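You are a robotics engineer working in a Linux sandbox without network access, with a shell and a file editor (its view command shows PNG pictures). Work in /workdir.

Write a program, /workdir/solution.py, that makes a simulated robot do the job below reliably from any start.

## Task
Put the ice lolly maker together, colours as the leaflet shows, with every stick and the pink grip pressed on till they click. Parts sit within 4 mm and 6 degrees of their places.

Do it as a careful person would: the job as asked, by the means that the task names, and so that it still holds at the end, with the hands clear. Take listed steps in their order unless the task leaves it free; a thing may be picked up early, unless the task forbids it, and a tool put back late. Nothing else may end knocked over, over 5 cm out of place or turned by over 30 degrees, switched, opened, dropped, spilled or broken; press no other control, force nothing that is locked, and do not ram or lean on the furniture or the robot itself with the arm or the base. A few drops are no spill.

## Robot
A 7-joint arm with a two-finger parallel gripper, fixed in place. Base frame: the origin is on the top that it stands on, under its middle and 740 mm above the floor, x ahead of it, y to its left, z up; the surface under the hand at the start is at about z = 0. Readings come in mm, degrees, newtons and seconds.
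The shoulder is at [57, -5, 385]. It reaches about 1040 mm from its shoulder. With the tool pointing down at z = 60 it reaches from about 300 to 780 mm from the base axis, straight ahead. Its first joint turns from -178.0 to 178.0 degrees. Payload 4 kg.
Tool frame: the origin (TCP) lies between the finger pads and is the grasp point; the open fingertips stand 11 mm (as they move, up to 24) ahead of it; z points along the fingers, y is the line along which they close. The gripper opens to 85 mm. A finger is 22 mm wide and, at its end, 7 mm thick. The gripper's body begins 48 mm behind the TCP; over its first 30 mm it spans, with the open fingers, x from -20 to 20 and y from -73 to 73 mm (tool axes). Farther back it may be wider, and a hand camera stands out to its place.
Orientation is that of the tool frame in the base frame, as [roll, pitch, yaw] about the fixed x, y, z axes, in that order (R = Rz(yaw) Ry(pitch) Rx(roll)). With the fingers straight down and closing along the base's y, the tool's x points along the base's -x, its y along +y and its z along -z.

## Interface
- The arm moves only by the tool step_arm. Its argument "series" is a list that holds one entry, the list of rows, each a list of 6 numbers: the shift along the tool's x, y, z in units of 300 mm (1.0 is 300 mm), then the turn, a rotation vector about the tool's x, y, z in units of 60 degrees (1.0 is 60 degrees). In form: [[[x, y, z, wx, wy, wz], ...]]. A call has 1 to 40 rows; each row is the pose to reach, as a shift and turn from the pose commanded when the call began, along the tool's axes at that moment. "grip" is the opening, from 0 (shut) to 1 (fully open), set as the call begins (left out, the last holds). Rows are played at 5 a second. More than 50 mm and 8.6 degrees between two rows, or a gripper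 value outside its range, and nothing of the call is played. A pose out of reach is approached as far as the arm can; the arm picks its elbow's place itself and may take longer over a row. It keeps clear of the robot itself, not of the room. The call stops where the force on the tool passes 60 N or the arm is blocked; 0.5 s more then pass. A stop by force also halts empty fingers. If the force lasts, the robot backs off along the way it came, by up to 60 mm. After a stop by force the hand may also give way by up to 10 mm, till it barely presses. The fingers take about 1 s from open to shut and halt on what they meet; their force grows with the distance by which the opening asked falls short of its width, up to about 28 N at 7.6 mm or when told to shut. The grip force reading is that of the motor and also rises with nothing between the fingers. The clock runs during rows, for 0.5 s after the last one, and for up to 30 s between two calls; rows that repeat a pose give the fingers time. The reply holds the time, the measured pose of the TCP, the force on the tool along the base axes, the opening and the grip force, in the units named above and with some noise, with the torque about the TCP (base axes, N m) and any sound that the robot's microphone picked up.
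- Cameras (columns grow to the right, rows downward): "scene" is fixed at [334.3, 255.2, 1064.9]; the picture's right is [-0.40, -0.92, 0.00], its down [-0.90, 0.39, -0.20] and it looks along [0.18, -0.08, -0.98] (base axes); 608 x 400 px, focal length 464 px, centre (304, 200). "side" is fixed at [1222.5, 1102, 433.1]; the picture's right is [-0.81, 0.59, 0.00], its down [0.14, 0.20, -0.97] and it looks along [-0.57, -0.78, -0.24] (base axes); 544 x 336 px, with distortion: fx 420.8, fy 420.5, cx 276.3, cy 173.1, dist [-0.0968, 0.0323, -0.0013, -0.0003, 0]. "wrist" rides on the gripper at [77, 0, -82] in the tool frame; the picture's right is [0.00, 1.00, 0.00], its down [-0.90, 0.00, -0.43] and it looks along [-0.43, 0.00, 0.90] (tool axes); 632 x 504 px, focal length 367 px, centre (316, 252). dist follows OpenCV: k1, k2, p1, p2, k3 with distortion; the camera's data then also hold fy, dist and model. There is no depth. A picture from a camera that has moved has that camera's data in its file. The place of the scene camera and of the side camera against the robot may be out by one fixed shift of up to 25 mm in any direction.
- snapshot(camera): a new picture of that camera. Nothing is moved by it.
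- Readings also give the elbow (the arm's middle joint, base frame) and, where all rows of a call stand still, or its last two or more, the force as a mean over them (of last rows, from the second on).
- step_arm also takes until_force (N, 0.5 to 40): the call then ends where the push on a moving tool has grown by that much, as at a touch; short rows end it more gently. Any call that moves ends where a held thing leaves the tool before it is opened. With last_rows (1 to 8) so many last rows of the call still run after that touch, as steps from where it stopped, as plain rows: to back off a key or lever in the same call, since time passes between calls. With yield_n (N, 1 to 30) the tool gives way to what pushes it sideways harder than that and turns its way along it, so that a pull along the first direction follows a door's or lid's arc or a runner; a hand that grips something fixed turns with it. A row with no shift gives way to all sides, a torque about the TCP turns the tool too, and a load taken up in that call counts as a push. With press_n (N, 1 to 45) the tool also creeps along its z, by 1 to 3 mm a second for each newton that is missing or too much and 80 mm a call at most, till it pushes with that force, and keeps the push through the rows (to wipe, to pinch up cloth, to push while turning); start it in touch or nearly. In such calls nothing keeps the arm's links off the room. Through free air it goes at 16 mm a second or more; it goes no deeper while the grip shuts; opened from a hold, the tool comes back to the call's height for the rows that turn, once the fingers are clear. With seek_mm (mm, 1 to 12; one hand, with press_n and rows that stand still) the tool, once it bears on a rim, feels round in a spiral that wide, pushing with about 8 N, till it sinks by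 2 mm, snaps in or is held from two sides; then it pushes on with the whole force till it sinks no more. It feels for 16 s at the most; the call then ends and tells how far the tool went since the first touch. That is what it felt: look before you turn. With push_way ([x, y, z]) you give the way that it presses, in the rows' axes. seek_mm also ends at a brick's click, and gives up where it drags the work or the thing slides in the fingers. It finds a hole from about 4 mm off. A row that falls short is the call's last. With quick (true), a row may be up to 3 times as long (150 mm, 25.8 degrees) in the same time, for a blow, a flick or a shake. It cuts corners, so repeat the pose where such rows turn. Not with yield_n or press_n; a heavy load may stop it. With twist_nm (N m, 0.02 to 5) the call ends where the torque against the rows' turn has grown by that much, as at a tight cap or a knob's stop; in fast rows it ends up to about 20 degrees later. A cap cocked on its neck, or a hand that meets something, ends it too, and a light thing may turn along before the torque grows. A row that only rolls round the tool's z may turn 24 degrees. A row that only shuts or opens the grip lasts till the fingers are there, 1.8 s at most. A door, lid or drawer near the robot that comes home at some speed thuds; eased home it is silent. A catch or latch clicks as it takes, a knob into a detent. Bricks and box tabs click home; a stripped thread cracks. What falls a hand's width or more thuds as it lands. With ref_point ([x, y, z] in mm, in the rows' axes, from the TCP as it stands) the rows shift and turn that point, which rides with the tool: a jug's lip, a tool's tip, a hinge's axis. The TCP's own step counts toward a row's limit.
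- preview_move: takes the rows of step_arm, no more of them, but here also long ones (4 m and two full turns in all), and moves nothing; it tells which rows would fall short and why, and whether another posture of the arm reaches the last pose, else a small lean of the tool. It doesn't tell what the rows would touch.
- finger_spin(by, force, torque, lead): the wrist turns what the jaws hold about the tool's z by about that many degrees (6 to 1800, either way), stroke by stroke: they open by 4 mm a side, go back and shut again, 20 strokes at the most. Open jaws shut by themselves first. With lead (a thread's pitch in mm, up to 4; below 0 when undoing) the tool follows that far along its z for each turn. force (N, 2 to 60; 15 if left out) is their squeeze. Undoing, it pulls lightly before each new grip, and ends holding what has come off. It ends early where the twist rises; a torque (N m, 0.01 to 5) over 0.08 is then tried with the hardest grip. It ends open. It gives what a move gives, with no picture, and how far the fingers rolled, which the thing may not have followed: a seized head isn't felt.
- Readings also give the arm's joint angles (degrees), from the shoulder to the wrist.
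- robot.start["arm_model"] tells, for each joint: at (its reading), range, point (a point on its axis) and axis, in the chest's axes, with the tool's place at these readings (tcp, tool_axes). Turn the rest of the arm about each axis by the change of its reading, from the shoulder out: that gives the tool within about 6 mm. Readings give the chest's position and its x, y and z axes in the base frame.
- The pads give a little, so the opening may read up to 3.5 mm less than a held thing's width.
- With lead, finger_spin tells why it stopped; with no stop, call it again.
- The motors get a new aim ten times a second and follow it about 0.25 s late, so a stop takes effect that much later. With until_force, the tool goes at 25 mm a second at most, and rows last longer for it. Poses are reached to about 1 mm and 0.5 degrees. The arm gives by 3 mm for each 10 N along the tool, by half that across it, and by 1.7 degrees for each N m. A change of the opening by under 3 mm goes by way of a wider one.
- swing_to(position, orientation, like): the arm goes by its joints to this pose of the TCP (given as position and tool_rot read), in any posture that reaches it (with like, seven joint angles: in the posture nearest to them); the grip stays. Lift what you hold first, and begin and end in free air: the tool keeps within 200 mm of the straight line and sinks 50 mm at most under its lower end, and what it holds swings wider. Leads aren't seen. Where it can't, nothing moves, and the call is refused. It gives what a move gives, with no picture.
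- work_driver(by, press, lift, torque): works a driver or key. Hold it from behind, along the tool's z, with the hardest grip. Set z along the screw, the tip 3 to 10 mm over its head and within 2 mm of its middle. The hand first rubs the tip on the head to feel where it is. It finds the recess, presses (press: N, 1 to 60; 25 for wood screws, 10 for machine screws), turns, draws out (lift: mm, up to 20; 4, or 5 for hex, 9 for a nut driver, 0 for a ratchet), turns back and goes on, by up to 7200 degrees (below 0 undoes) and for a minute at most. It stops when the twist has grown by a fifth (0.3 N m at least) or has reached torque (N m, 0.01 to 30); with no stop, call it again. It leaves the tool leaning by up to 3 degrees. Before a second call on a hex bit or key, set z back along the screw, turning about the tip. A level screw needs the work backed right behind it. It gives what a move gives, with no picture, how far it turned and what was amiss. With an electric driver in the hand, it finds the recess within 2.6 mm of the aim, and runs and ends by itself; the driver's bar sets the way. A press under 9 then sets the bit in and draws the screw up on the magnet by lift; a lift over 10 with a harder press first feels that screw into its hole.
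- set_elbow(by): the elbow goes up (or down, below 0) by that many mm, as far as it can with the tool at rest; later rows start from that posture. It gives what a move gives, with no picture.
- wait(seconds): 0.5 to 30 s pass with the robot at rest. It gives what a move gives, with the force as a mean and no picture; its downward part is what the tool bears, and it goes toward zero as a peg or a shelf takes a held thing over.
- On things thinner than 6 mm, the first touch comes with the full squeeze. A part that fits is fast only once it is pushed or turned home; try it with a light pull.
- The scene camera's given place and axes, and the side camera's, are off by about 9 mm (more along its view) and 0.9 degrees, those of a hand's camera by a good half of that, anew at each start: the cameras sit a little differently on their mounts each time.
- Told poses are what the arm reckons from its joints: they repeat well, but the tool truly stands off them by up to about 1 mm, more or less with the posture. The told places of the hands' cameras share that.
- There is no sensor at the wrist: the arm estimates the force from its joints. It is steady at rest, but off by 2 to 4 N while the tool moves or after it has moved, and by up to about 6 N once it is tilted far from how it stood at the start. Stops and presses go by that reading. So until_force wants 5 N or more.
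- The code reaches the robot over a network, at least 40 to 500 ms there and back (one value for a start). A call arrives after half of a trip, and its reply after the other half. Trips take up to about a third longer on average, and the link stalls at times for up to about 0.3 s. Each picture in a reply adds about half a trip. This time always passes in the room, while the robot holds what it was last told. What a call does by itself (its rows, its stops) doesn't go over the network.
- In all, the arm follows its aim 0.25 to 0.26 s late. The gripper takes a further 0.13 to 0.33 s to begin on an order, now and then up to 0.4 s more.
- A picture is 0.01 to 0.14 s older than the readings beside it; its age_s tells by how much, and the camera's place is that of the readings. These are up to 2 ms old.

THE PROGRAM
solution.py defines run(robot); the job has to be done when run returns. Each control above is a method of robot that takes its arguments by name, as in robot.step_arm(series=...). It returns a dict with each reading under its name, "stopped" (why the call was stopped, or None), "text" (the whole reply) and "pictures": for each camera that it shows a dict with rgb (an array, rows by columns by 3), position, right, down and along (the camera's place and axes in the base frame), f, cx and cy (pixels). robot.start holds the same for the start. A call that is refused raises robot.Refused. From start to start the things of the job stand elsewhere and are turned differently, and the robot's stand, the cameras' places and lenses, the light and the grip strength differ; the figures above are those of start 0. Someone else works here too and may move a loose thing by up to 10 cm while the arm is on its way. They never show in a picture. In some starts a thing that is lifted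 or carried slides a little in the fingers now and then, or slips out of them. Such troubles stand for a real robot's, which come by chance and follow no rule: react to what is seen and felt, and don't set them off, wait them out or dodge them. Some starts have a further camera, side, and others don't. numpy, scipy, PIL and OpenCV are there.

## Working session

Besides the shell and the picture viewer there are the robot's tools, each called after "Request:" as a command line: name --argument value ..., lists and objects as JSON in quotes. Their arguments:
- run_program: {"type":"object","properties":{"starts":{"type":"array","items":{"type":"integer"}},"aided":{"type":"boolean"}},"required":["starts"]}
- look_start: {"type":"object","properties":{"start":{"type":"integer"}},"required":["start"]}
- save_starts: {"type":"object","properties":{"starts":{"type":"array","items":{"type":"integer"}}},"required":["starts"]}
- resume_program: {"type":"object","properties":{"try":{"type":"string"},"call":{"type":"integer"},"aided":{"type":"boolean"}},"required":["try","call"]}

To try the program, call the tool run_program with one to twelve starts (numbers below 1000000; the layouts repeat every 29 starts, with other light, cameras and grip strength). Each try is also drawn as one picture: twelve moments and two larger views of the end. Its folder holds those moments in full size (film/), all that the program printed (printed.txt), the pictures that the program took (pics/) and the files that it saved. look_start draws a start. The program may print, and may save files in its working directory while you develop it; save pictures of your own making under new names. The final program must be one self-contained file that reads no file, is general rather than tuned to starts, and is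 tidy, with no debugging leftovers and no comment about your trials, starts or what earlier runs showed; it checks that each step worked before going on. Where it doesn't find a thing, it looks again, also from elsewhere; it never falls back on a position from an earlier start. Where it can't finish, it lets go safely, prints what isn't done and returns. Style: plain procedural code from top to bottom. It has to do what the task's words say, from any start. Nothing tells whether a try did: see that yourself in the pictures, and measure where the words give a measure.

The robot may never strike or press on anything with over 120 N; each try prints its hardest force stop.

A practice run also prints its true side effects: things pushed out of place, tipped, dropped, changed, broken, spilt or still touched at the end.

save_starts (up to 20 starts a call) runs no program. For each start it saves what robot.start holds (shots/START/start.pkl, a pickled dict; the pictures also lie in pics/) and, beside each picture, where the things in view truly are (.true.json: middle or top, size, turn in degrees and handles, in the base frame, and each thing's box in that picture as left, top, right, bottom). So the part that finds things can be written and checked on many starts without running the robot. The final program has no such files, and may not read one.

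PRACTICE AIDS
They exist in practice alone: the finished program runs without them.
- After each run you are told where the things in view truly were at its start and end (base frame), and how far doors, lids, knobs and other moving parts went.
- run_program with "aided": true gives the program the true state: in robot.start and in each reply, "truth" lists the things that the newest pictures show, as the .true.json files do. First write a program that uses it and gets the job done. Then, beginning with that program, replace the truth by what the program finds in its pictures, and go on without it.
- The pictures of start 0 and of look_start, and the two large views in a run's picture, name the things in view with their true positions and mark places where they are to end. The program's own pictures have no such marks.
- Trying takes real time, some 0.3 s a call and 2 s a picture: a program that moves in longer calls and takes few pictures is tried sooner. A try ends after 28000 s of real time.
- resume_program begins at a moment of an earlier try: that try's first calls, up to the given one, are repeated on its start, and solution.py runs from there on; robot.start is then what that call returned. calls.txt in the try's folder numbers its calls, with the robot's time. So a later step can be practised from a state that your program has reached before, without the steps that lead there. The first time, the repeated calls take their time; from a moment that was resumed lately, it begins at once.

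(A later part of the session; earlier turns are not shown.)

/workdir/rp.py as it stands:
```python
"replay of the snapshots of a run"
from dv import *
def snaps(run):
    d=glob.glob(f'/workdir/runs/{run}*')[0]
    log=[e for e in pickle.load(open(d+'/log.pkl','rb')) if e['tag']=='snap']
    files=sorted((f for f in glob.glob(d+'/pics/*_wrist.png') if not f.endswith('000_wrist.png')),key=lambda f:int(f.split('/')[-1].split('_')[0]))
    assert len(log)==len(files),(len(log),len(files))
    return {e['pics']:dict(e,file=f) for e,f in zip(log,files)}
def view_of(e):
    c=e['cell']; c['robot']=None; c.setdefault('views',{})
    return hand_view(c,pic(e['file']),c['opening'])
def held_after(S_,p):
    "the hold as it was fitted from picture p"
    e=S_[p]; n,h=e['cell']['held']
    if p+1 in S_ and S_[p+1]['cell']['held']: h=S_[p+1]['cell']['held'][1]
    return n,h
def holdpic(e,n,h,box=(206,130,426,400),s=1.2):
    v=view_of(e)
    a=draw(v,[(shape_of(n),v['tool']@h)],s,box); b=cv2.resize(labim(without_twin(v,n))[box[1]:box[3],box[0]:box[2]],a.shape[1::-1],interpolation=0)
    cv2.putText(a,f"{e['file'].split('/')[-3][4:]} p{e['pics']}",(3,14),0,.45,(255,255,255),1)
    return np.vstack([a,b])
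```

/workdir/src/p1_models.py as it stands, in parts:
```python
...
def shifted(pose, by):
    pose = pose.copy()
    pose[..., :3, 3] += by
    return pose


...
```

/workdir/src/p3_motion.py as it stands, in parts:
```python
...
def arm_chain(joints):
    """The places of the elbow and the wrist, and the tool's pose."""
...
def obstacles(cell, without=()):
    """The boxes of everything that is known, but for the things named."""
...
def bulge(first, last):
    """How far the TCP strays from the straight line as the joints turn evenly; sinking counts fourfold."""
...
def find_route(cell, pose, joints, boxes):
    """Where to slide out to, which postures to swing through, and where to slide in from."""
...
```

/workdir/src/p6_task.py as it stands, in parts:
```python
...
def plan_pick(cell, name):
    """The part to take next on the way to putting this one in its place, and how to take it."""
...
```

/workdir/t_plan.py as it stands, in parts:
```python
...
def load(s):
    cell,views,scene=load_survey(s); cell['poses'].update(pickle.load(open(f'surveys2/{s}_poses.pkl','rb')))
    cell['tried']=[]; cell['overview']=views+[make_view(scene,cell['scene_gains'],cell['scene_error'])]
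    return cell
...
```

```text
truly, at the start (base frame, mm): pale blue deck plate middle [744.0, 312.0, 33.0], turned -45.0 degrees; red lolly mould middle [650.0, 70.0, 60.0], turned 81.0 degrees; orange lolly mould middle [523.0, 286.0, 60.0], turned 28.0 degrees; yellow lolly mould middle [668.0, 131.0, 60.0], turned -45.0 degrees; green lolly mould middle [658.0, 233.0, 60.0], turned -45.0 degrees; blue lolly mould middle [544.0, 58.0, 60.0], turned 34.0 degrees; purple lolly mould middle [612.0, 187.0, 60.0], turned -45.0 degrees; red lolly stick middle [315.0, -110.0, 74.0], turned -135.0 degrees; orange lolly stick middle [329.0, -222.0, 36.0], turned -120.0 degrees; yellow lolly stick middle [325.0, 0.0, 74.0], turned -135.0 degrees; green lolly stick middle [190.0, -106.0, 36.0], turned -123.0 degrees; blue lolly stick middle [265.0, -60.0, 74.0], turned -135.0 degrees; purple lolly stick middle [518.0, -23.0, 36.0], turned 100.0 degrees; pink carrying grip middle [220.0, -166.0, 48.0], turned 54.0 degrees; lolly leaflet middle [639.0, -161.0, 133.0], turned -135.0 degrees; walnut drying board middle [491.0, 81.0, 40.0], turned -135.0 degrees
truly, at the end (base frame, mm): pale blue deck plate middle [452.0, 121.0, 105.0], turned -135.0 degrees; red lolly mould middle [529.0, 136.0, 68.0], turned -135.0 degrees; orange lolly mould middle [482.0, 89.0, 68.0], turned 45.0 degrees; yellow lolly mould middle [436.0, 44.0, 68.0], turned 45.0 degrees; green lolly mould middle [468.0, 198.0, 68.0], turned 45.0 degrees; blue lolly mould middle [421.0, 151.0, 68.0], turned -135.0 degrees; purple lolly mould middle [376.0, 104.0, 68.0], turned 45.0 degrees; red lolly stick middle [530.0, 137.0, 102.0], turned 45.0 degrees; orange lolly stick middle [482.0,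 89.0, 102.0], turned -135.0 degrees; yellow lolly stick middle [436.0, 44.0, 102.0], turned 45.0 degrees; green lolly stick middle [469.0, 198.0, 101.0], turned 45.0 degrees; blue lolly stick middle [421.0, 151.0, 102.0], turned -135.0 degrees; purple lolly stick middle [376.0, 104.0, 102.0], turned 45.0 degrees; pink carrying grip middle [453.0, 121.0, 146.0], turned -135.0 degrees; white lolly stand middle [453.0, 121.0, 82.0], turned -135.0 degrees; walnut drying board middle [491.0, 81.0, 40.0], turned -135.0 degrees
The lolly maker is put together.
t 763.5 real 987 cpu 69

start 40: the program ran to its end; ended at 581 s after 249 calls; force stops 0; side effects: none; picture: runs/014_start40/film.png
truly, at the start (base frame, mm): pale blue deck plate middle [779.0, 348.0, 33.0], turned -45.0 degrees; red lolly mould middle [610.0, 95.0, 60.0], turned -12.0 degrees; orange lolly mould middle [651.0, 416.0, 60.0], turned -124.0 degrees; yellow lolly mould middle [704.0, 166.0, 60.0], turned -45.0 degrees; green lolly mould middle [693.0, 269.0, 60.0], turned -45.0 degrees; blue lolly mould middle [750.0, 212.0, 60.0], turned -45.0 degrees; purple lolly mould middle [647.0, 223.0, 60.0], turned -45.0 degrees; red lolly stick middle [350.0, -74.0, 74.0], turned -135.0 degrees; orange lolly stick middle [460.0, -64.0, 74.0], turned -135.0 degrees; yellow lolly stick middle [564.0, 0.0, 37.0], turned 65.0 degrees; green lolly stick middle [240.0, -79.0, 36.0], turned 147.0 degrees; blue lolly stick middle [301.0, -25.0, 74.0], turned -135.0 degrees; purple lolly stick middle [410.0, -14.0, 74.0], turned -135.0 degrees; pink carrying grip middle [303.0, -179.0, 48.0], turned -177.0 degrees; white lolly stand middle [488.0, 156.0, 82.0], turned -135.0 degrees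; walnut drying board middle [527.0, 117.0, 40.0], turned -135.0 degrees
truly, at the end (base frame, mm): pale blue deck plate middle [486.0, 156.0, 105.0], turned 45.0 degrees; red lolly mould middle [564.0, 173.0, 68.0], turned 45.0 degrees; orange lolly mould middle [515.0, 126.0, 68.0], turned -135.0 degrees; yellow lolly mould middle [470.0, 80.0, 68.0], turned 45.0 degrees; green lolly mould middle [503.0, 234.0, 68.0], turned 45.0 degrees; blue lolly mould middle [455.0, 186.0, 68.0], turned 46.0 degrees; purple lolly mould middle [409.0, 140.0, 68.0], turned 45.0 degrees; red lolly stick middle [564.0, 173.0, 101.0], turned 45.0 degrees; orange lolly stick middle [515.0, 125.0, 101.0], turned 45.0 degrees; yellow lolly stick middle [790.0, 536.0, 16.0], turned -15.0 degrees; green lolly stick middle [240.0, -79.0, 36.0], turned 147.0 degrees; blue lolly stick middle [300.0, -25.0, 74.0], turned -135.0 degrees; purple lolly stick middle [410.0, -14.0, 74.0], turned -135.0 degrees; pink carrying grip middle [303.0, -179.0, 48.0], turned -177.0 degrees; white lolly stand middle [487.0, 156.0, 82.0], turned -135.0 degrees; walnut drying board middle [527.0, 117.0, 40.0], turned -135.0 degrees
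yellow stick: the arm refuses to swing: it found no way there; nothing moved
yellow stick: the arm refuses to swing: it found no way there; nothing moved
yellow stick: the arm refuses to swing: it found no way there; nothing moved
yellow stick: the arm refuses to swing: it found no way there; nothing moved
yellow stick: the arm refuses to swing: it found no way there; nothing moved
yellow stick: the arm refuses to swing: it found no way there; nothing moved
yellow stick: the arm refuses to swing: it found no way there; nothing moved
yellow stick: the arm refuses to swing: it found no way there; nothing moved
yellow stick: the arm refuses to swing: it found no way there; nothing moved
yellow stick: the arm refuses to swing: it found no way there; nothing moved
yellow stick: the arm refuses to swing: it found no way there; nothing moved
yellow stick: the arm refuses to swing: it found no way there; nothing moved
yellow stick: the arm refuses to swing: it found no way there; nothing moved
Stopped: the yellow stick won't go in its place.
Not in place: yellow stick, green stick, blue stick, purple stick, pink grip
t 580.6 real 714 cpu 38

start 42: the program ran to its end; ended at 525 s after 243 calls; force stops 0; side effects: none; picture: runs/014_start42/film.png
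truly, at the start (base frame, mm): pale blue deck plate middle [318.0, 160.0, 33.0], turned 44.0 degrees; red lolly mould middle [357.0, -46.0, 60.0], turned 45.0 degrees; orange lolly mould middle [235.0, 10.0, 60.0], turned -84.0 degrees; yellow lolly mould middle [470.0, 67.0, 60.0], turned 45.0 degrees; green lolly mould middle [517.0, 32.0, 60.0], turned 162.0 degrees; blue lolly mould middle [612.0, -32.0, 60.0], turned -160.0 degrees; purple lolly mould middle [414.0, 11.0, 60.0], turned 45.0 degrees; red lolly stick middle [858.0, -298.0, 36.0], turned -69.0 degrees; orange lolly stick middle [608.0, -118.0, 36.0], turned 95.0 degrees; yellow lolly stick middle [601.0, -276.0, 74.0], turned -45.0 degrees; green lolly stick middle [689.0, -384.0, 69.0], turned 30.0 degrees; blue lolly stick middle [542.0, -301.0, 34.0], turned -180.0 degrees; purple lolly stick middle [651.0, -226.0, 74.0], turned -45.0 degrees; pink carrying grip middle [786.0, -374.0, 48.0], turned -53.0 degrees; white lolly stand middle [481.0, -148.0, 82.0], turned -45.0 degrees; walnut drying board middle [520.0, -110.0, 40.0], turned -45.0 degrees
truly, at the end (base frame, mm): pale blue deck plate middle [481.0, -148.0, 105.0], turned -45.0 degrees; red lolly mould middle [464.0, -70.0, 68.0], turned 134.0 degrees; orange lolly mould middle [511.0, -118.0, 68.0], turned 135.0 degrees; yellow lolly mould middle [558.0, -164.0, 68.0], turned 135.0 degrees; green lolly mould middle [404.0, -130.0, 68.0], turned 135.0 degrees; blue lolly mould middle [451.0, -178.0, 68.0], turned -45.0 degrees; purple lolly mould middle [497.0, -224.0, 68.0], turned -45.0 degrees; red lolly stick middle [711.0, -287.0, 74.0], turned 135.0 degrees; orange lolly stick middle [608.0, -118.0, 36.0], turned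 95.0 degrees; yellow lolly stick middle [601.0, -276.0, 74.0], turned -45.0 degrees; green lolly stick middle [689.0, -384.0, 69.0], turned 30.0 degrees; blue lolly stick middle [542.0, -301.0, 34.0], turned -180.0 degrees; purple lolly stick middle [651.0, -226.0, 74.0], turned -45.0 degrees; pink carrying grip middle [786.0, -374.0, 48.0], turned -53.0 degrees; white lolly stand middle [481.0, -148.0, 82.0], turned -45.0 degrees; walnut drying board middle [520.0, -110.0, 40.0], turned -45.0 degrees
red stick: the arm refuses to swing: it found no way there; nothing moved
red stick: the arm refuses to swing: it found no way there; nothing moved
red stick: the arm refuses to swing: it found no way there; nothing moved
red stick: the arm refuses to swing: it found no way there; nothing moved
red stick: the arm refuses to swing: it found no way there; nothing moved
red stick: the arm refuses to swing: it found no way there; nothing moved
red stick: the arm refuses to swing: it found no way there; nothing moved
red stick: the arm refuses to swing: it found no way there; nothing moved
red stick: the arm refuses to swing: it found no way there; nothing moved
red stick: the arm refuses to swing: it found no way there; nothing moved
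red stick: the arm refuses to swing: it found no way there; nothing moved
red stick: the arm refuses to swing: it found no way there; nothing moved
red stick: the arm refuses to swing: it found no way there; nothing moved
Stopped: the red stick won't go in its place.
Not in place: red stick, orange stick, yellow stick, green stick, blue stick, purple stick, pink grip
t 524.4 real 643 cpu 48

start 45: the program ran to its end; ended at 504 s after 248 calls; force stops 0; side effects: none; picture: runs/014_start45/film.png
truly, at the start (base frame, mm): pale blue deck plate middle [779.0, 348.0, 33.0], turned -45.0 degrees; red lolly mould middle [590.0, 279.0, 60.0], turned -45.0 degrees; orange lolly mould middle [593.0, 360.0, 60.0], turned -134.0 degrees; yellow lolly mould middle [704.0, 166.0, 60.0], turned -45.0 degrees; green lolly mould middle [693.0, 269.0, 60.0], turned -45.0 degrees; blue lolly mould middle [750.0, 212.0, 60.0], turned -45.0 degrees; purple lolly mould middle [652.0, 119.0, 60.0], turned -126.0 degrees; red lolly stick middle [548.0, 4.0, 36.0], turned -137.0 degrees; orange lolly stick middle [291.0, -137.0, 36.0], turned -143.0 degrees; yellow lolly stick middle [599.0, 70.0, 36.0], turned -20.0 degrees; green lolly stick middle [225.0, -44.0, 36.0], turned 21.0 degrees; blue lolly stick middle [271.0, 67.0, 28.0], turned -45.0 degrees; purple lolly stick middle [321.0, 90.0, 34.0], turned 134.0 degrees; pink carrying grip middle [300.0, -202.0, 48.0], turned 52.0 degrees; white lolly stand middle [488.0, 155.0, 82.0], turned -135.0 degrees; walnut drying board middle [527.0, 117.0, 40.0], turned -135.0 degrees
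truly, at the end (base frame, mm): pale blue deck plate middle [487.0, 155.0, 105.0], turned -135.0 degrees; red lolly mould middle [565.0, 170.0, 68.0], turned 45.0 degrees; orange lolly mould middle [517.0, 123.0, 68.0], turned -135.0 degrees; yellow lolly mould middle [470.0, 77.0, 68.0], turned -135.0 degrees; green lolly mould middle [504.0, 231.0, 68.0], turned 45.0 degrees; blue lolly mould middle [457.0, 184.0, 68.0], turned -135.0 degrees; purple lolly mould middle [411.0, 138.0, 68.0], turned -135.0 degrees; red lolly stick middle [410.0, -16.0, 74.0], turned -135.0 degrees; orange lolly stick middle [291.0, -137.0, 36.0], turned -143.0 degrees; yellow lolly stick middle [599.0, 70.0, 36.0], turned -20.0 degrees; green lolly stick middle [225.0, -44.0, 36.0], turned 21.0 degrees; blue lolly stick middle [271.0, 67.0, 28.0], turned -45.0 degrees; purple lolly stick middle [321.0, 90.0, 34.0], turned 134.0 degrees; pink carrying grip middle [300.0, -202.0, 48.0], turned 52.0 degrees; walnut drying board middle [527.0, 117.0, 40.0], turned -135.0 degrees; white lolly stand middle [488.0, 155.0, 82.0], turned -135.0 degrees
red stick: the arm refuses to swing: it found no way there; nothing moved
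red stick: the arm refuses to swing: it found no way there; nothing moved
red stick: the arm refuses to swing: it found no way there; nothing moved
red stick: the arm refuses to swing: it found no way there; nothing moved
red stick: the arm refuses to swing: it found no way there; nothing moved
red stick: the arm refuses to swing: it found no way there; nothing moved
red stick: the arm refuses to swing: it found no way there; nothing moved
red stick: the arm refuses to swing: it found no way there; nothing moved
red stick: the arm refuses to swing: it found no way there; nothing moved
red stick: the arm refuses to swing: it found no way there; nothing moved
red stick: the arm refuses to swing: it found no way there; nothing moved
red stick: the arm refuses to swing: it found no way there; nothing moved
red stick: the arm refuses to swing: it found no way there; nothing moved
Stopped: the red stick won't go in its place.
Not in place: red stick, orange stick, yellow stick, green stick, blue stick, purple stick, pink grip
t 503.7 real 631 cpu 52

start 47: the program ran to its end; ended at 401 s after 206 calls; force stops 0; side effects: none; picture: runs/014_start47/film.png
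truly, at the start (base frame, mm): pale blue deck plate middle [897.0, -105.0, 33.0], turned -90.0 degrees; red lolly mould middle [715.0, -20.0, 60.0], turned -90.0 degrees; orange lolly mould middle [780.0, -20.0, 60.0], turned -90.0 degrees; yellow lolly mould middle [662.0, -160.0, 60.0], turned 103.0 degrees; green lolly mould middle [780.0, -100.0, 60.0], turned -90.0 degrees; blue lolly mould middle [780.0, -180.0, 60.0], turned -90.0 degrees; purple lolly mould middle [715.0, -100.0, 60.0], turned -90.0 degrees; red lolly stick middle [481.0, -195.0, 36.0], turned -90.0 degrees; orange lolly stick middle [244.0, -229.0, 38.0], turned 3.0 degrees; yellow lolly stick middle [363.0, 28.0, 36.0], turned -89.0 degrees; green lolly stick middle [183.0, 206.0, 16.0], turned -153.0 degrees; blue lolly stick middle [572.0, -187.0, 36.0], turned 31.0 degrees; purple lolly stick middle [380.0, -100.0, 74.0], turned 180.0 degrees; pink carrying grip middle [176.0, -32.0, 48.0], turned -48.0 degrees; white lolly stand middle [555.0, -35.0, 82.0], turned -180.0 degrees; walnut drying board middle [555.0, -90.0, 40.0], turned -180.0 degrees
truly, at the end (base frame, mm): pale blue deck plate middle [556.0, -34.0, 105.0], turned 0.0 degrees; red lolly mould middle [622.0, -78.0, 68.0], turned 0.0 degrees; orange lolly mould middle [557.0, -78.0, 68.0], turned 180.0 degrees; yellow lolly mould middle [491.0, -78.0, 68.0], turned 180.0 degrees; green lolly mould middle [623.0, 8.0, 68.0], turned -180.0 degrees; blue lolly mould middle [557.0, 9.0, 68.0], turned 180.0 degrees; purple lolly mould middle [491.0, 9.0, 68.0], turned 0.0 degrees; red lolly stick middle [476.0, -196.0, 36.0], turned -90.0 degrees; orange lolly stick middle [244.0, -229.0, 38.0], turned 3.0 degrees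; yellow lolly stick middle [363.0, 28.0, 36.0], turned -89.0 degrees; green lolly stick middle [183.0, 206.0, 16.0], turned -153.0 degrees; blue lolly stick middle [573.0, -187.0, 36.0], turned 31.0 degrees; purple lolly stick middle [380.0, -100.0, 74.0], turned -180.0 degrees; pink carrying grip middle [176.0, -32.0, 48.0], turned -48.0 degrees; walnut drying board middle [555.0, -90.0, 40.0], turned -180.0 degrees; white lolly stand middle [555.0, -35.0, 82.0], turned 180.0 degrees
red stick: the arm refuses to swing: it found no way there; nothing moved
red stick: the arm refuses to swing: it found no way there; nothing moved
red stick: the arm refuses to swing: it found no way there; nothing moved
red stick: the arm refuses to swing: it found no way there; nothing moved
red stick: the arm refuses to swing: it found no way there; nothing moved
red stick: the arm refuses to swing: it found no way there; nothing moved
red stick: the arm refuses to swing: it found no way there; nothing moved
red stick: the arm refuses to swing: it found no way there; nothing moved
red stick: the arm refuses to swing: it found no way there; nothing moved
red stick: the arm refuses to swing: it found no way there; nothing moved
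red stick: the arm refuses to swing: it found no way there; nothing moved
red stick: the arm refuses to swing: it found no way there; nothing moved
red stick: the arm refuses to swing: it found no way there; nothing moved
Stopped: the red stick won't go in its place.
Not in place: red stick, orange stick, yellow stick, green stick, blue stick, purple stick, pink grip
t 400.7 real 530 cpu 45

start 50: the program ran to its end; ended at 425 s after 224 calls; force stops 0; side effects: none; picture: runs/014_start50/film.png
truly, at the start (base frame, mm): pale blue deck plate middle [760.0, 431.0, 33.0], turned -55.0 degrees; red lolly mould middle [626.0, 315.0, 60.0], turned -45.0 degrees; orange lolly mould middle [672.0, 360.0, 60.0], turned -45.0 degrees; yellow lolly mould middle [739.0, 201.0, 60.0], turned -45.0 degrees; green lolly mould middle [728.0, 304.0, 60.0], turned -45.0 degrees; blue lolly mould middle [785.0, 247.0, 60.0], turned -45.0 degrees; purple lolly mould middle [668.0, 91.0, 60.0], turned -11.0 degrees; red lolly stick middle [273.0, -68.0, 36.0], turned 24.0 degrees; orange lolly stick middle [495.0, -28.0, 74.0], turned -135.0 degrees; yellow lolly stick middle [368.0, -189.0, 36.0], turned 0.0 degrees; green lolly stick middle [608.0, 33.0, 36.0], turned -14.0 degrees; blue lolly stick middle [336.0, 11.0, 74.0], turned -135.0 degrees; purple lolly stick middle [542.0, 31.0, 36.0], turned 129.0 degrees; pink carrying grip middle [325.0, -113.0, 48.0], turned -45.0 degrees
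truly, at the end (base frame, mm): pale blue deck plate middle [524.0, 191.0, 105.0], turned -134.0 degrees; red lolly mould middle [600.0, 210.0, 68.0], turned 46.0 degrees; orange lolly mould middle [555.0, 161.0, 68.0], turned -134.0 degrees; yellow lolly mould middle [509.0, 114.0, 68.0], turned -134.0 degrees; green lolly mould middle [540.0, 269.0, 68.0], turned 45.0 degrees; blue lolly mould middle [493.0, 222.0, 68.0], turned 45.0 degrees; purple lolly mould middle [447.0, 175.0, 68.0], turned 45.0 degrees; red lolly stick middle [649.0, 160.0, 36.0], turned -9.0 degrees; orange lolly stick middle [495.0, -28.0, 74.0], turned -135.0 degrees; yellow lolly stick middle [368.0, -189.0, 36.0], turned 0.0 degrees; green lolly stick middle [608.0, 33.0, 36.0], turned -14.0 degrees; blue lolly stick middle [336.0, 11.0, 74.0], turned -135.0 degrees; purple lolly stick middle [542.0, 31.0, 36.0], turned 129.0 degrees; pink carrying grip middle [325.0, -113.0, 48.0], turned -45.0 degrees; white lolly stand middle [524.0, 191.0, 82.0], turned -135.0 degrees; walnut drying board middle [562.0, 152.0, 40.0], turned -135.0 degrees
red stick: the red stick has slipped out of the fingers
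red stick: the arm refuses to swing: it found no way there; nothing moved
red stick: the arm refuses to swing: it found no way there; nothing moved
red stick: the arm refuses to swing: it found no way there; nothing moved
red stick: the arm refuses to swing: it found no way there; nothing moved
red stick: the arm refuses to swing: it found no way there; nothing moved
red stick: the arm refuses to swing: it found no way there; nothing moved
red stick: the arm refuses to swing: it found no way there; nothing moved
red stick: the arm refuses to swing: it found no way there; nothing moved
red stick: the arm refuses to swing: it found no way there; nothing moved
red stick: the arm refuses to swing: it found no way there; nothing moved
red stick: the arm refuses to swing: it found no way there; nothing moved
red stick: the arm refuses to swing: it found no way there; nothing moved
Stopped: the red stick won't go in its place.
Not in place: red stick, orange stick, yellow stick, green stick, blue stick, purple stick, pink grip
t 425.1 real 543 cpu 37

start 51: the program ran to its end; ended at 586 s after 287 calls; force stops 0; side effects: il stick green is still touched; il stick yellow is still touched; picture: runs/014_start51/film.png
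truly, at the start (base frame, mm): pale blue deck plate middle [241.0, 793.0, 33.0], turned -9.0 degrees; red lolly mould middle [410.0, 355.0, 60.0], turned 103.0 degrees; orange lolly mould middle [220.0, 680.0, 60.0], turned 0.0 degrees; yellow lolly mould middle [380.0, 615.0, 60.0], turned 0.0 degrees; green lolly mould middle [375.0, 469.0, 60.0], turned -146.0 degrees; blue lolly mould middle [380.0, 680.0, 60.0], turned 0.0 degrees; purple lolly mould middle [377.0, 537.0, 60.0], turned 106.0 degrees; red lolly stick middle [300.0, 195.0, 74.0], turned -90.0 degrees; orange lolly stick middle [370.0, 280.0, 74.0], turned -90.0 degrees; yellow lolly stick middle [-46.0, 305.0, 16.0], turned -75.0 degrees; green lolly stick middle [402.0, 114.0, 36.0], turned -62.0 degrees; blue lolly stick middle [277.0, 133.0, 36.0], turned 165.0 degrees; purple lolly stick middle [355.0, 399.0, 34.0], turned -88.0 degrees; pink carrying grip middle [183.0, 135.0, 48.0], turned 105.0 degrees; lolly leaflet middle [592.0, 547.0, 133.0], turned -83.0 degrees; walnut drying board middle [290.0, 455.0, 40.0], turned -90.0 degrees
truly, at the end (base frame, mm): pale blue deck plate middle [235.0, 455.0, 105.0], turned 87.0 degrees; red lolly mould middle [282.0, 518.0, 68.0], turned -94.0 degrees; orange lolly mould middle [277.0, 451.0, 68.0], turned 87.0 degrees; yellow lolly mould middle [280.0, 388.0, 76.0], turned 89.0 degrees; green lolly mould middle [196.0, 524.0, 68.0], turned -94.0 degrees; blue lolly mould middle [192.0, 457.0, 68.0], turned 87.0 degrees; purple lolly mould middle [187.0, 392.0, 68.0], turned 87.0 degrees; red lolly stick middle [282.0, 519.0, 102.0], turned 87.0 degrees; orange lolly stick middle [277.0, 451.0, 102.0], turned 87.0 degrees; yellow lolly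 stick middle [268.0, 384.0, 109.0], turned 90.0 degrees; green lolly stick middle [427.0, 439.0, 207.0], turned -68.0 degrees; blue lolly stick middle [277.0, 133.0, 36.0], turned 165.0 degrees; purple lolly stick middle [355.0, 399.0, 34.0], turned -88.0 degrees; pink carrying grip middle [183.0, 135.0, 48.0], turned 105.0 degrees; walnut drying board middle [290.0, 455.0, 40.0], turned -90.0 degrees; lolly leaflet middle [592.0, 547.0, 133.0], turned -83.0 degrees
yellow stick: the arm refuses to swing: it found no way there; nothing moved
green stick: the arm refuses to swing: it found no way there; nothing moved
green stick: the arm refuses to swing: it found no way there; nothing moved
green stick: the arm refuses to swing: it found no way there; nothing moved
green stick: the arm refuses to swing: it found no way there; nothing moved
green stick: the arm refuses to swing: it found no way there; nothing moved
green stick: the arm refuses to swing: it found no way there; nothing moved
green stick: the arm refuses to swing: it found no way there; nothing moved
green stick: the arm refuses to swing: it found no way there; nothing moved
green stick: the arm refuses to swing: it found no way there; nothing moved
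green stick: the arm refuses to swing: it found no way there; nothing moved
green stick: the arm refuses to swing: it found no way there; nothing moved
green stick: the arm refuses to swing: it found no way there; nothing moved
green stick: the arm refuses to swing: it found no way there; nothing moved
Stopped: the green stick won't go in its place.
Not in place: green stick, blue stick, purple stick, pink grip
t 585.9 real 744 cpu 49

start 54: the program ran to its end; ended at 518 s after 214 calls; force stops 0; side effects: none; picture: runs/014_start54/film.png
truly, at the start (base frame, mm): pale blue deck plate middle [744.0, 313.0, 33.0], turned -45.0 degrees; red lolly mould middle [559.0, 326.0, 60.0], turned 40.0 degrees; orange lolly mould middle [601.0, 290.0, 60.0], turned -45.0 degrees; yellow lolly mould middle [489.0, -40.0, 60.0], turned -105.0 degrees; green lolly mould middle [607.0, 124.0, 60.0], turned 133.0 degrees; blue lolly mould middle [714.0, 177.0, 60.0], turned -45.0 degrees; purple lolly mould middle [579.0, 29.0, 60.0], turned -176.0 degrees; red lolly stick middle [254.0, -165.0, 36.0], turned 143.0 degrees; orange lolly stick middle [424.0, -99.0, 74.0], turned -135.0 degrees; yellow lolly stick middle [325.0, 0.0, 74.0], turned -135.0 degrees; green lolly stick middle [364.0, -159.0, 74.0], turned -135.0 degrees; blue lolly stick middle [207.0, -115.0, 36.0], turned -96.0 degrees; purple lolly stick middle [301.0, -218.0, 36.0], turned 77.0 degrees; pink carrying grip middle [228.0, -12.0, 48.0], turned 59.0 degrees; white lolly stand middle [453.0, 120.0, 82.0], turned -135.0 degrees; walnut drying board middle [491.0, 81.0, 40.0], turned -135.0 degrees
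truly, at the end (base frame, mm): pale blue deck plate middle [454.0, 120.0, 105.0], turned -135.0 degrees; red lolly mould middle [532.0, 137.0, 68.0], turned 45.0 degrees; orange lolly mould middle [485.0, 88.0, 68.0], turned -135.0 degrees; yellow lolly mould middle [439.0, 43.0, 68.0], turned 45.0 degrees; green lolly mould middle [471.0, 197.0, 68.0], turned 45.0 degrees; blue lolly mould middle [424.0, 149.0, 68.0], turned -135.0 degrees; purple lolly mould middle [378.0, 103.0, 68.0], turned -135.0 degrees; red lolly stick middle [459.0, -343.0, 28.0], turned -161.0 degrees; orange lolly stick middle [424.0, -99.0, 74.0], turned -135.0 degrees; yellow lolly stick middle [325.0, 0.0, 74.0], turned -135.0 degrees; green lolly stick middle [364.0, -159.0, 74.0], turned -135.0 degrees; blue lolly stick middle [208.0, -115.0, 36.0], turned -96.0 degrees; purple lolly stick middle [301.0, -218.0, 36.0], turned 77.0 degrees; pink carrying grip middle [228.0, -12.0, 48.0], turned 59.0 degrees
red stick: the arm refuses to swing: it found no way there; nothing moved
red stick: the arm refuses to swing: it found no way there; nothing moved
red stick: the arm refuses to swing: it found no way there; nothing moved
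red stick: the arm refuses to swing: it found no way there; nothing moved
red stick: the arm refuses to swing: it found no way there; nothing moved
red stick: the arm refuses to swing: it found no way there; nothing moved
red stick: the arm refuses to swing: it found no way there; nothing moved
red stick: the arm refuses to swing: it found no way there; nothing moved
red stick: the arm refuses to swing: it found no way there; nothing moved
red stick: the arm refuses to swing: it found no way there; nothing moved
red stick: the arm refuses to swing: it found no way there; nothing moved
red stick: the arm refuses to swing: it found no way there; nothing moved
red stick: the arm refuses to swing: it found no way there; nothing moved
Stopped: the red stick won't go in its place.
Not in place: red stick, orange stick, yellow stick, green stick, blue stick, purple stick, pink grip
t 518.2 real 610 cpu 33

start 55: the program ran to its end; ended at 476 s after 236 calls; force stops 0; side effects: il stick red is still touched; picture: runs/014_start55/film.png
truly, at the start (base frame, mm): pale blue deck plate middle [815.0, 383.0, 33.0], turned -45.0 degrees; red lolly mould middle [578.0, 75.0, 60.0], turned -54.0 degrees; orange lolly mould middle [672.0, 360.0, 60.0], turned -45.0 degrees; yellow lolly mould middle [624.0, 114.0, 60.0], turned 60.0 degrees; green lolly mould middle [728.0, 304.0, 60.0], turned -45.0 degrees; blue lolly mould middle [685.0, 164.0, 60.0], turned 7.0 degrees; purple lolly mould middle [682.0, 258.0, 60.0], turned -45.0 degrees; red lolly stick middle [402.0, -179.0, 36.0], turned -142.0 degrees; orange lolly stick middle [495.0, -28.0, 74.0], turned -135.0 degrees; yellow lolly stick middle [204.0, 178.0, 28.0], turned -46.0 degrees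; green lolly stick middle [253.0, -22.0, 36.0], turned 173.0 degrees; blue lolly stick middle [336.0, 11.0, 74.0], turned -135.0 degrees; purple lolly stick middle [555.0, 23.0, 36.0], turned 67.0 degrees; pink carrying grip middle [332.0, -134.0, 48.0], turned 92.0 degrees; white lolly stand middle [523.0, 191.0, 82.0], turned -135.0 degrees; walnut drying board middle [562.0, 152.0, 40.0], turned -135.0 degrees
truly, at the end (base frame, mm): pale blue deck plate middle [524.0, 191.0, 105.0], turned 45.0 degrees; red lolly mould middle [600.0, 208.0, 68.0], turned 45.0 degrees; orange lolly mould middle [554.0, 161.0, 68.0], turned 44.0 degrees; yellow lolly mould middle [508.0, 115.0, 68.0], turned 45.0 degrees; green lolly mould middle [540.0, 269.0, 68.0], turned -135.0 degrees; blue lolly mould middle [493.0, 222.0, 68.0], turned 45.0 degrees; purple lolly mould middle [446.0, 176.0, 68.0], turned 45.0 degrees; red lolly stick middle [484.0, 128.0, 736.0], turned -114.0 degrees; orange lolly stick middle [495.0, -28.0, 74.0], turned -135.0 degrees; yellow lolly stick middle [204.0, 178.0, 28.0], turned -46.0 degrees; green lolly stick middle [253.0, -22.0, 36.0], turned 173.0 degrees; blue lolly stick middle [336.0, 11.0, 74.0], turned -135.0 degrees; purple lolly stick middle [555.0, 23.0, 36.0], turned 67.0 degrees; pink carrying grip middle [332.0, -134.0, 48.0], turned 92.0 degrees
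red stick: the arm refuses to swing: it found no way there; nothing moved
red stick: the arm refuses to swing: it found no way there; nothing moved
red stick: the arm refuses to swing: it found no way there; nothing moved
red stick: the arm refuses to swing: it found no way there; nothing moved
red stick: the arm refuses to swing: it found no way there; nothing moved
red stick: the arm refuses to swing: it found no way there; nothing moved
red stick: the arm refuses to swing: it found no way there; nothing moved
red stick: the arm refuses to swing: it found no way there; nothing moved
red stick: the arm refuses to swing: it found no way there; nothing moved
red stick: the arm refuses to swing: it found no way there; nothing moved
red stick: the arm refuses to swing: it found no way there; nothing moved
red stick: the arm refuses to swing: it found no way there; nothing moved
red stick: the arm refuses to swing: it found no way there; nothing moved
Stopped: the red stick won't go in its place.
Not in place: red stick, orange stick, yellow stick, green stick, blue stick, purple stick, pink grip
t 475.4 real 598 cpu 50
```

```bash
cd /workdir; export OMP_NUM_THREADS=1 OPENBLAS_NUM_THREADS=1; cat > a_tmp.py <<'E'
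from rp import *
def pieces(a,b,splits=5):
    if not splits or bulge(a,b)<80 and abs(b-a)[:6].max()<100: return [b]
    m=(a+b)/2; return pieces(a,m,splits-1)+pieces(m,b,splits-1)
for s in (32,33,35,40,42,45,47,50,54):
    log=pickle.load(open(f'runs/014_start{s}/log.pkl','rb'))
    e=[e for e in log if e['tag'].startswith('pick')][-1]; c=e['cell']; c['robot']=None; n=e['tag'][5:]
    if c['held']: continue
    c['overview']=[view_of(x) for x in list(snaps(f'014_start{s}').values())[:6]]
    n,pl=plan_pick(c,n); c['opening']=pl['width']+pl['gap']
    pose=shifted(c['poses'][n]@pl['hand'],pl['way_in'])
    st,vias,end=find_route(c,pose,pl['joints'],obstacles(c))
    nx=pieces(st[1],(vias+[end[1]])[0])[0]; T=arm_chain(nx)[2]
    print(s,c['joints'].round(),'->',nx.round(),T[:3,3].round(),T[:3,2].round(2),'goal',pl['joints'].round(),round(bulge(c['joints'],nx)))
E
python a_tmp.py; grep -h -m1 "refuses" runs/014_start45/log.txt
```

```text
32 [ 68.  39.   1. 104.  14.  32. -64.] -> [ 82.  61.   0.  80. -60. -29. -17.] [300. 770. 187.] [ 0.52  0.68 -0.52] goal [  96.   83.    0.   56. -134.  -89.   30.] 56
33 [ -1.  68.   1.  40. -26. 101. -42.] -> [ 5. 64.  0. 59.  9. 80. 18.] [581.   4. 114.] [-0.38 -0.18 -0.91] goal [ 5. 64.  0. 59.  9. 80. 18.] 14
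35 [ 61.  40.   0. 101.  12.  32. -55.] -> [ 82.  55.   0. 103. -46. -16. -25.] [210. 614.  84.] [ 0.27  0.51 -0.82] goal [ 98.  72.   0. 104. -98. -63.   4.] 13
40 [14. 34. -2. 97.  2. 50. 28.] -> [  6.  52.  10.  69.  78. -23.  10.] [918. 120. 349.] [ 0.83  0.33 -0.44] goal [ -2.  73.  21.  43. 153. -92.  -7.] 78
42 [ -1.  63.  -2. 120.  88. -54.   3.] -> [  6.  65.   0. 119.  80. -55.   6.] [420. 289.  65.] [ 0.01  0.81 -0.58] goal [  6.  65.   0. 119.  80. -55.   6.] 1
45 [-55.  42.   0. 105. -37.  33. -79.] -> [-74.  47.   0. 104.  45. -13. -47.] [ 286. -616.  164.] [ 0.33 -0.56 -0.77] goal [-81.  75.   0.  83. 120. -72. -22.] 79
47 [  0.  31.  -1. 107.   0.  42.  -1.] -> [ -30.   34.    0.  115.   -8.   26. -143.] [ 441. -195.  158.] [ 0.11  0.01 -0.99] goal [ -30.   40.    0.  115.  -10.   20. -141.] 14
50 [-46.  28.   0. 134. -24.  35. -21.] -> [-44.  29.   0. 133.  23.  16. -20.] [ 267. -247.  146.] [-0.04 -0.12 -0.99] goal [-35.  39.   0. 131. 159. -32. -10.] 24
54 [ 16.  22.  -2. 124.   2.  33.  25.] -> [-17.  32.  14. 130.  58.  -6.  20.] [ 443. -210.  158.] [ 0.31 -0.21 -0.93] goal [-50.  42.  31. 136. 114. -46.  14.] 41
[  445 c205 p42]  TROUBLE in travel the arm refuses to swing: it found no way there; nothing moved
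```

```bash
cd /workdir; wc -l src/*.py; ls
```

```text
  321 src/p1_models.py
  288 src/p2_vision.py
  253 src/p3_motion.py
  245 src/p4_look.py
  174 src/p4b_find.py
  266 src/p5_plan.py
  485 src/p6_task.py
 2032 total
a_tmp.py
build.sh
colours.pkl
colours2.pkl
dbg.py
dv.py
fit1.py
fit2.py
hp.py
lg.sh
log.txt
meas.py
mont.py
par1.pkl
par2.pkl
perturb.py
pics
probe_head.py
rp.py
run_survey.py
runs
sheet.py
shots
shots.py
solution.py
src
src_012
start0
stats.py
surveys
surveys2
t_cal.py
t_cal2.py
t_cal3.py
t_col.py
t_gt.py
t_hold.py
t_plan.py
t_plan2.py
t_plan3.py
t_rec.py
t_scene.py
topview.py
tr.py
trk.py
up.py
v
```

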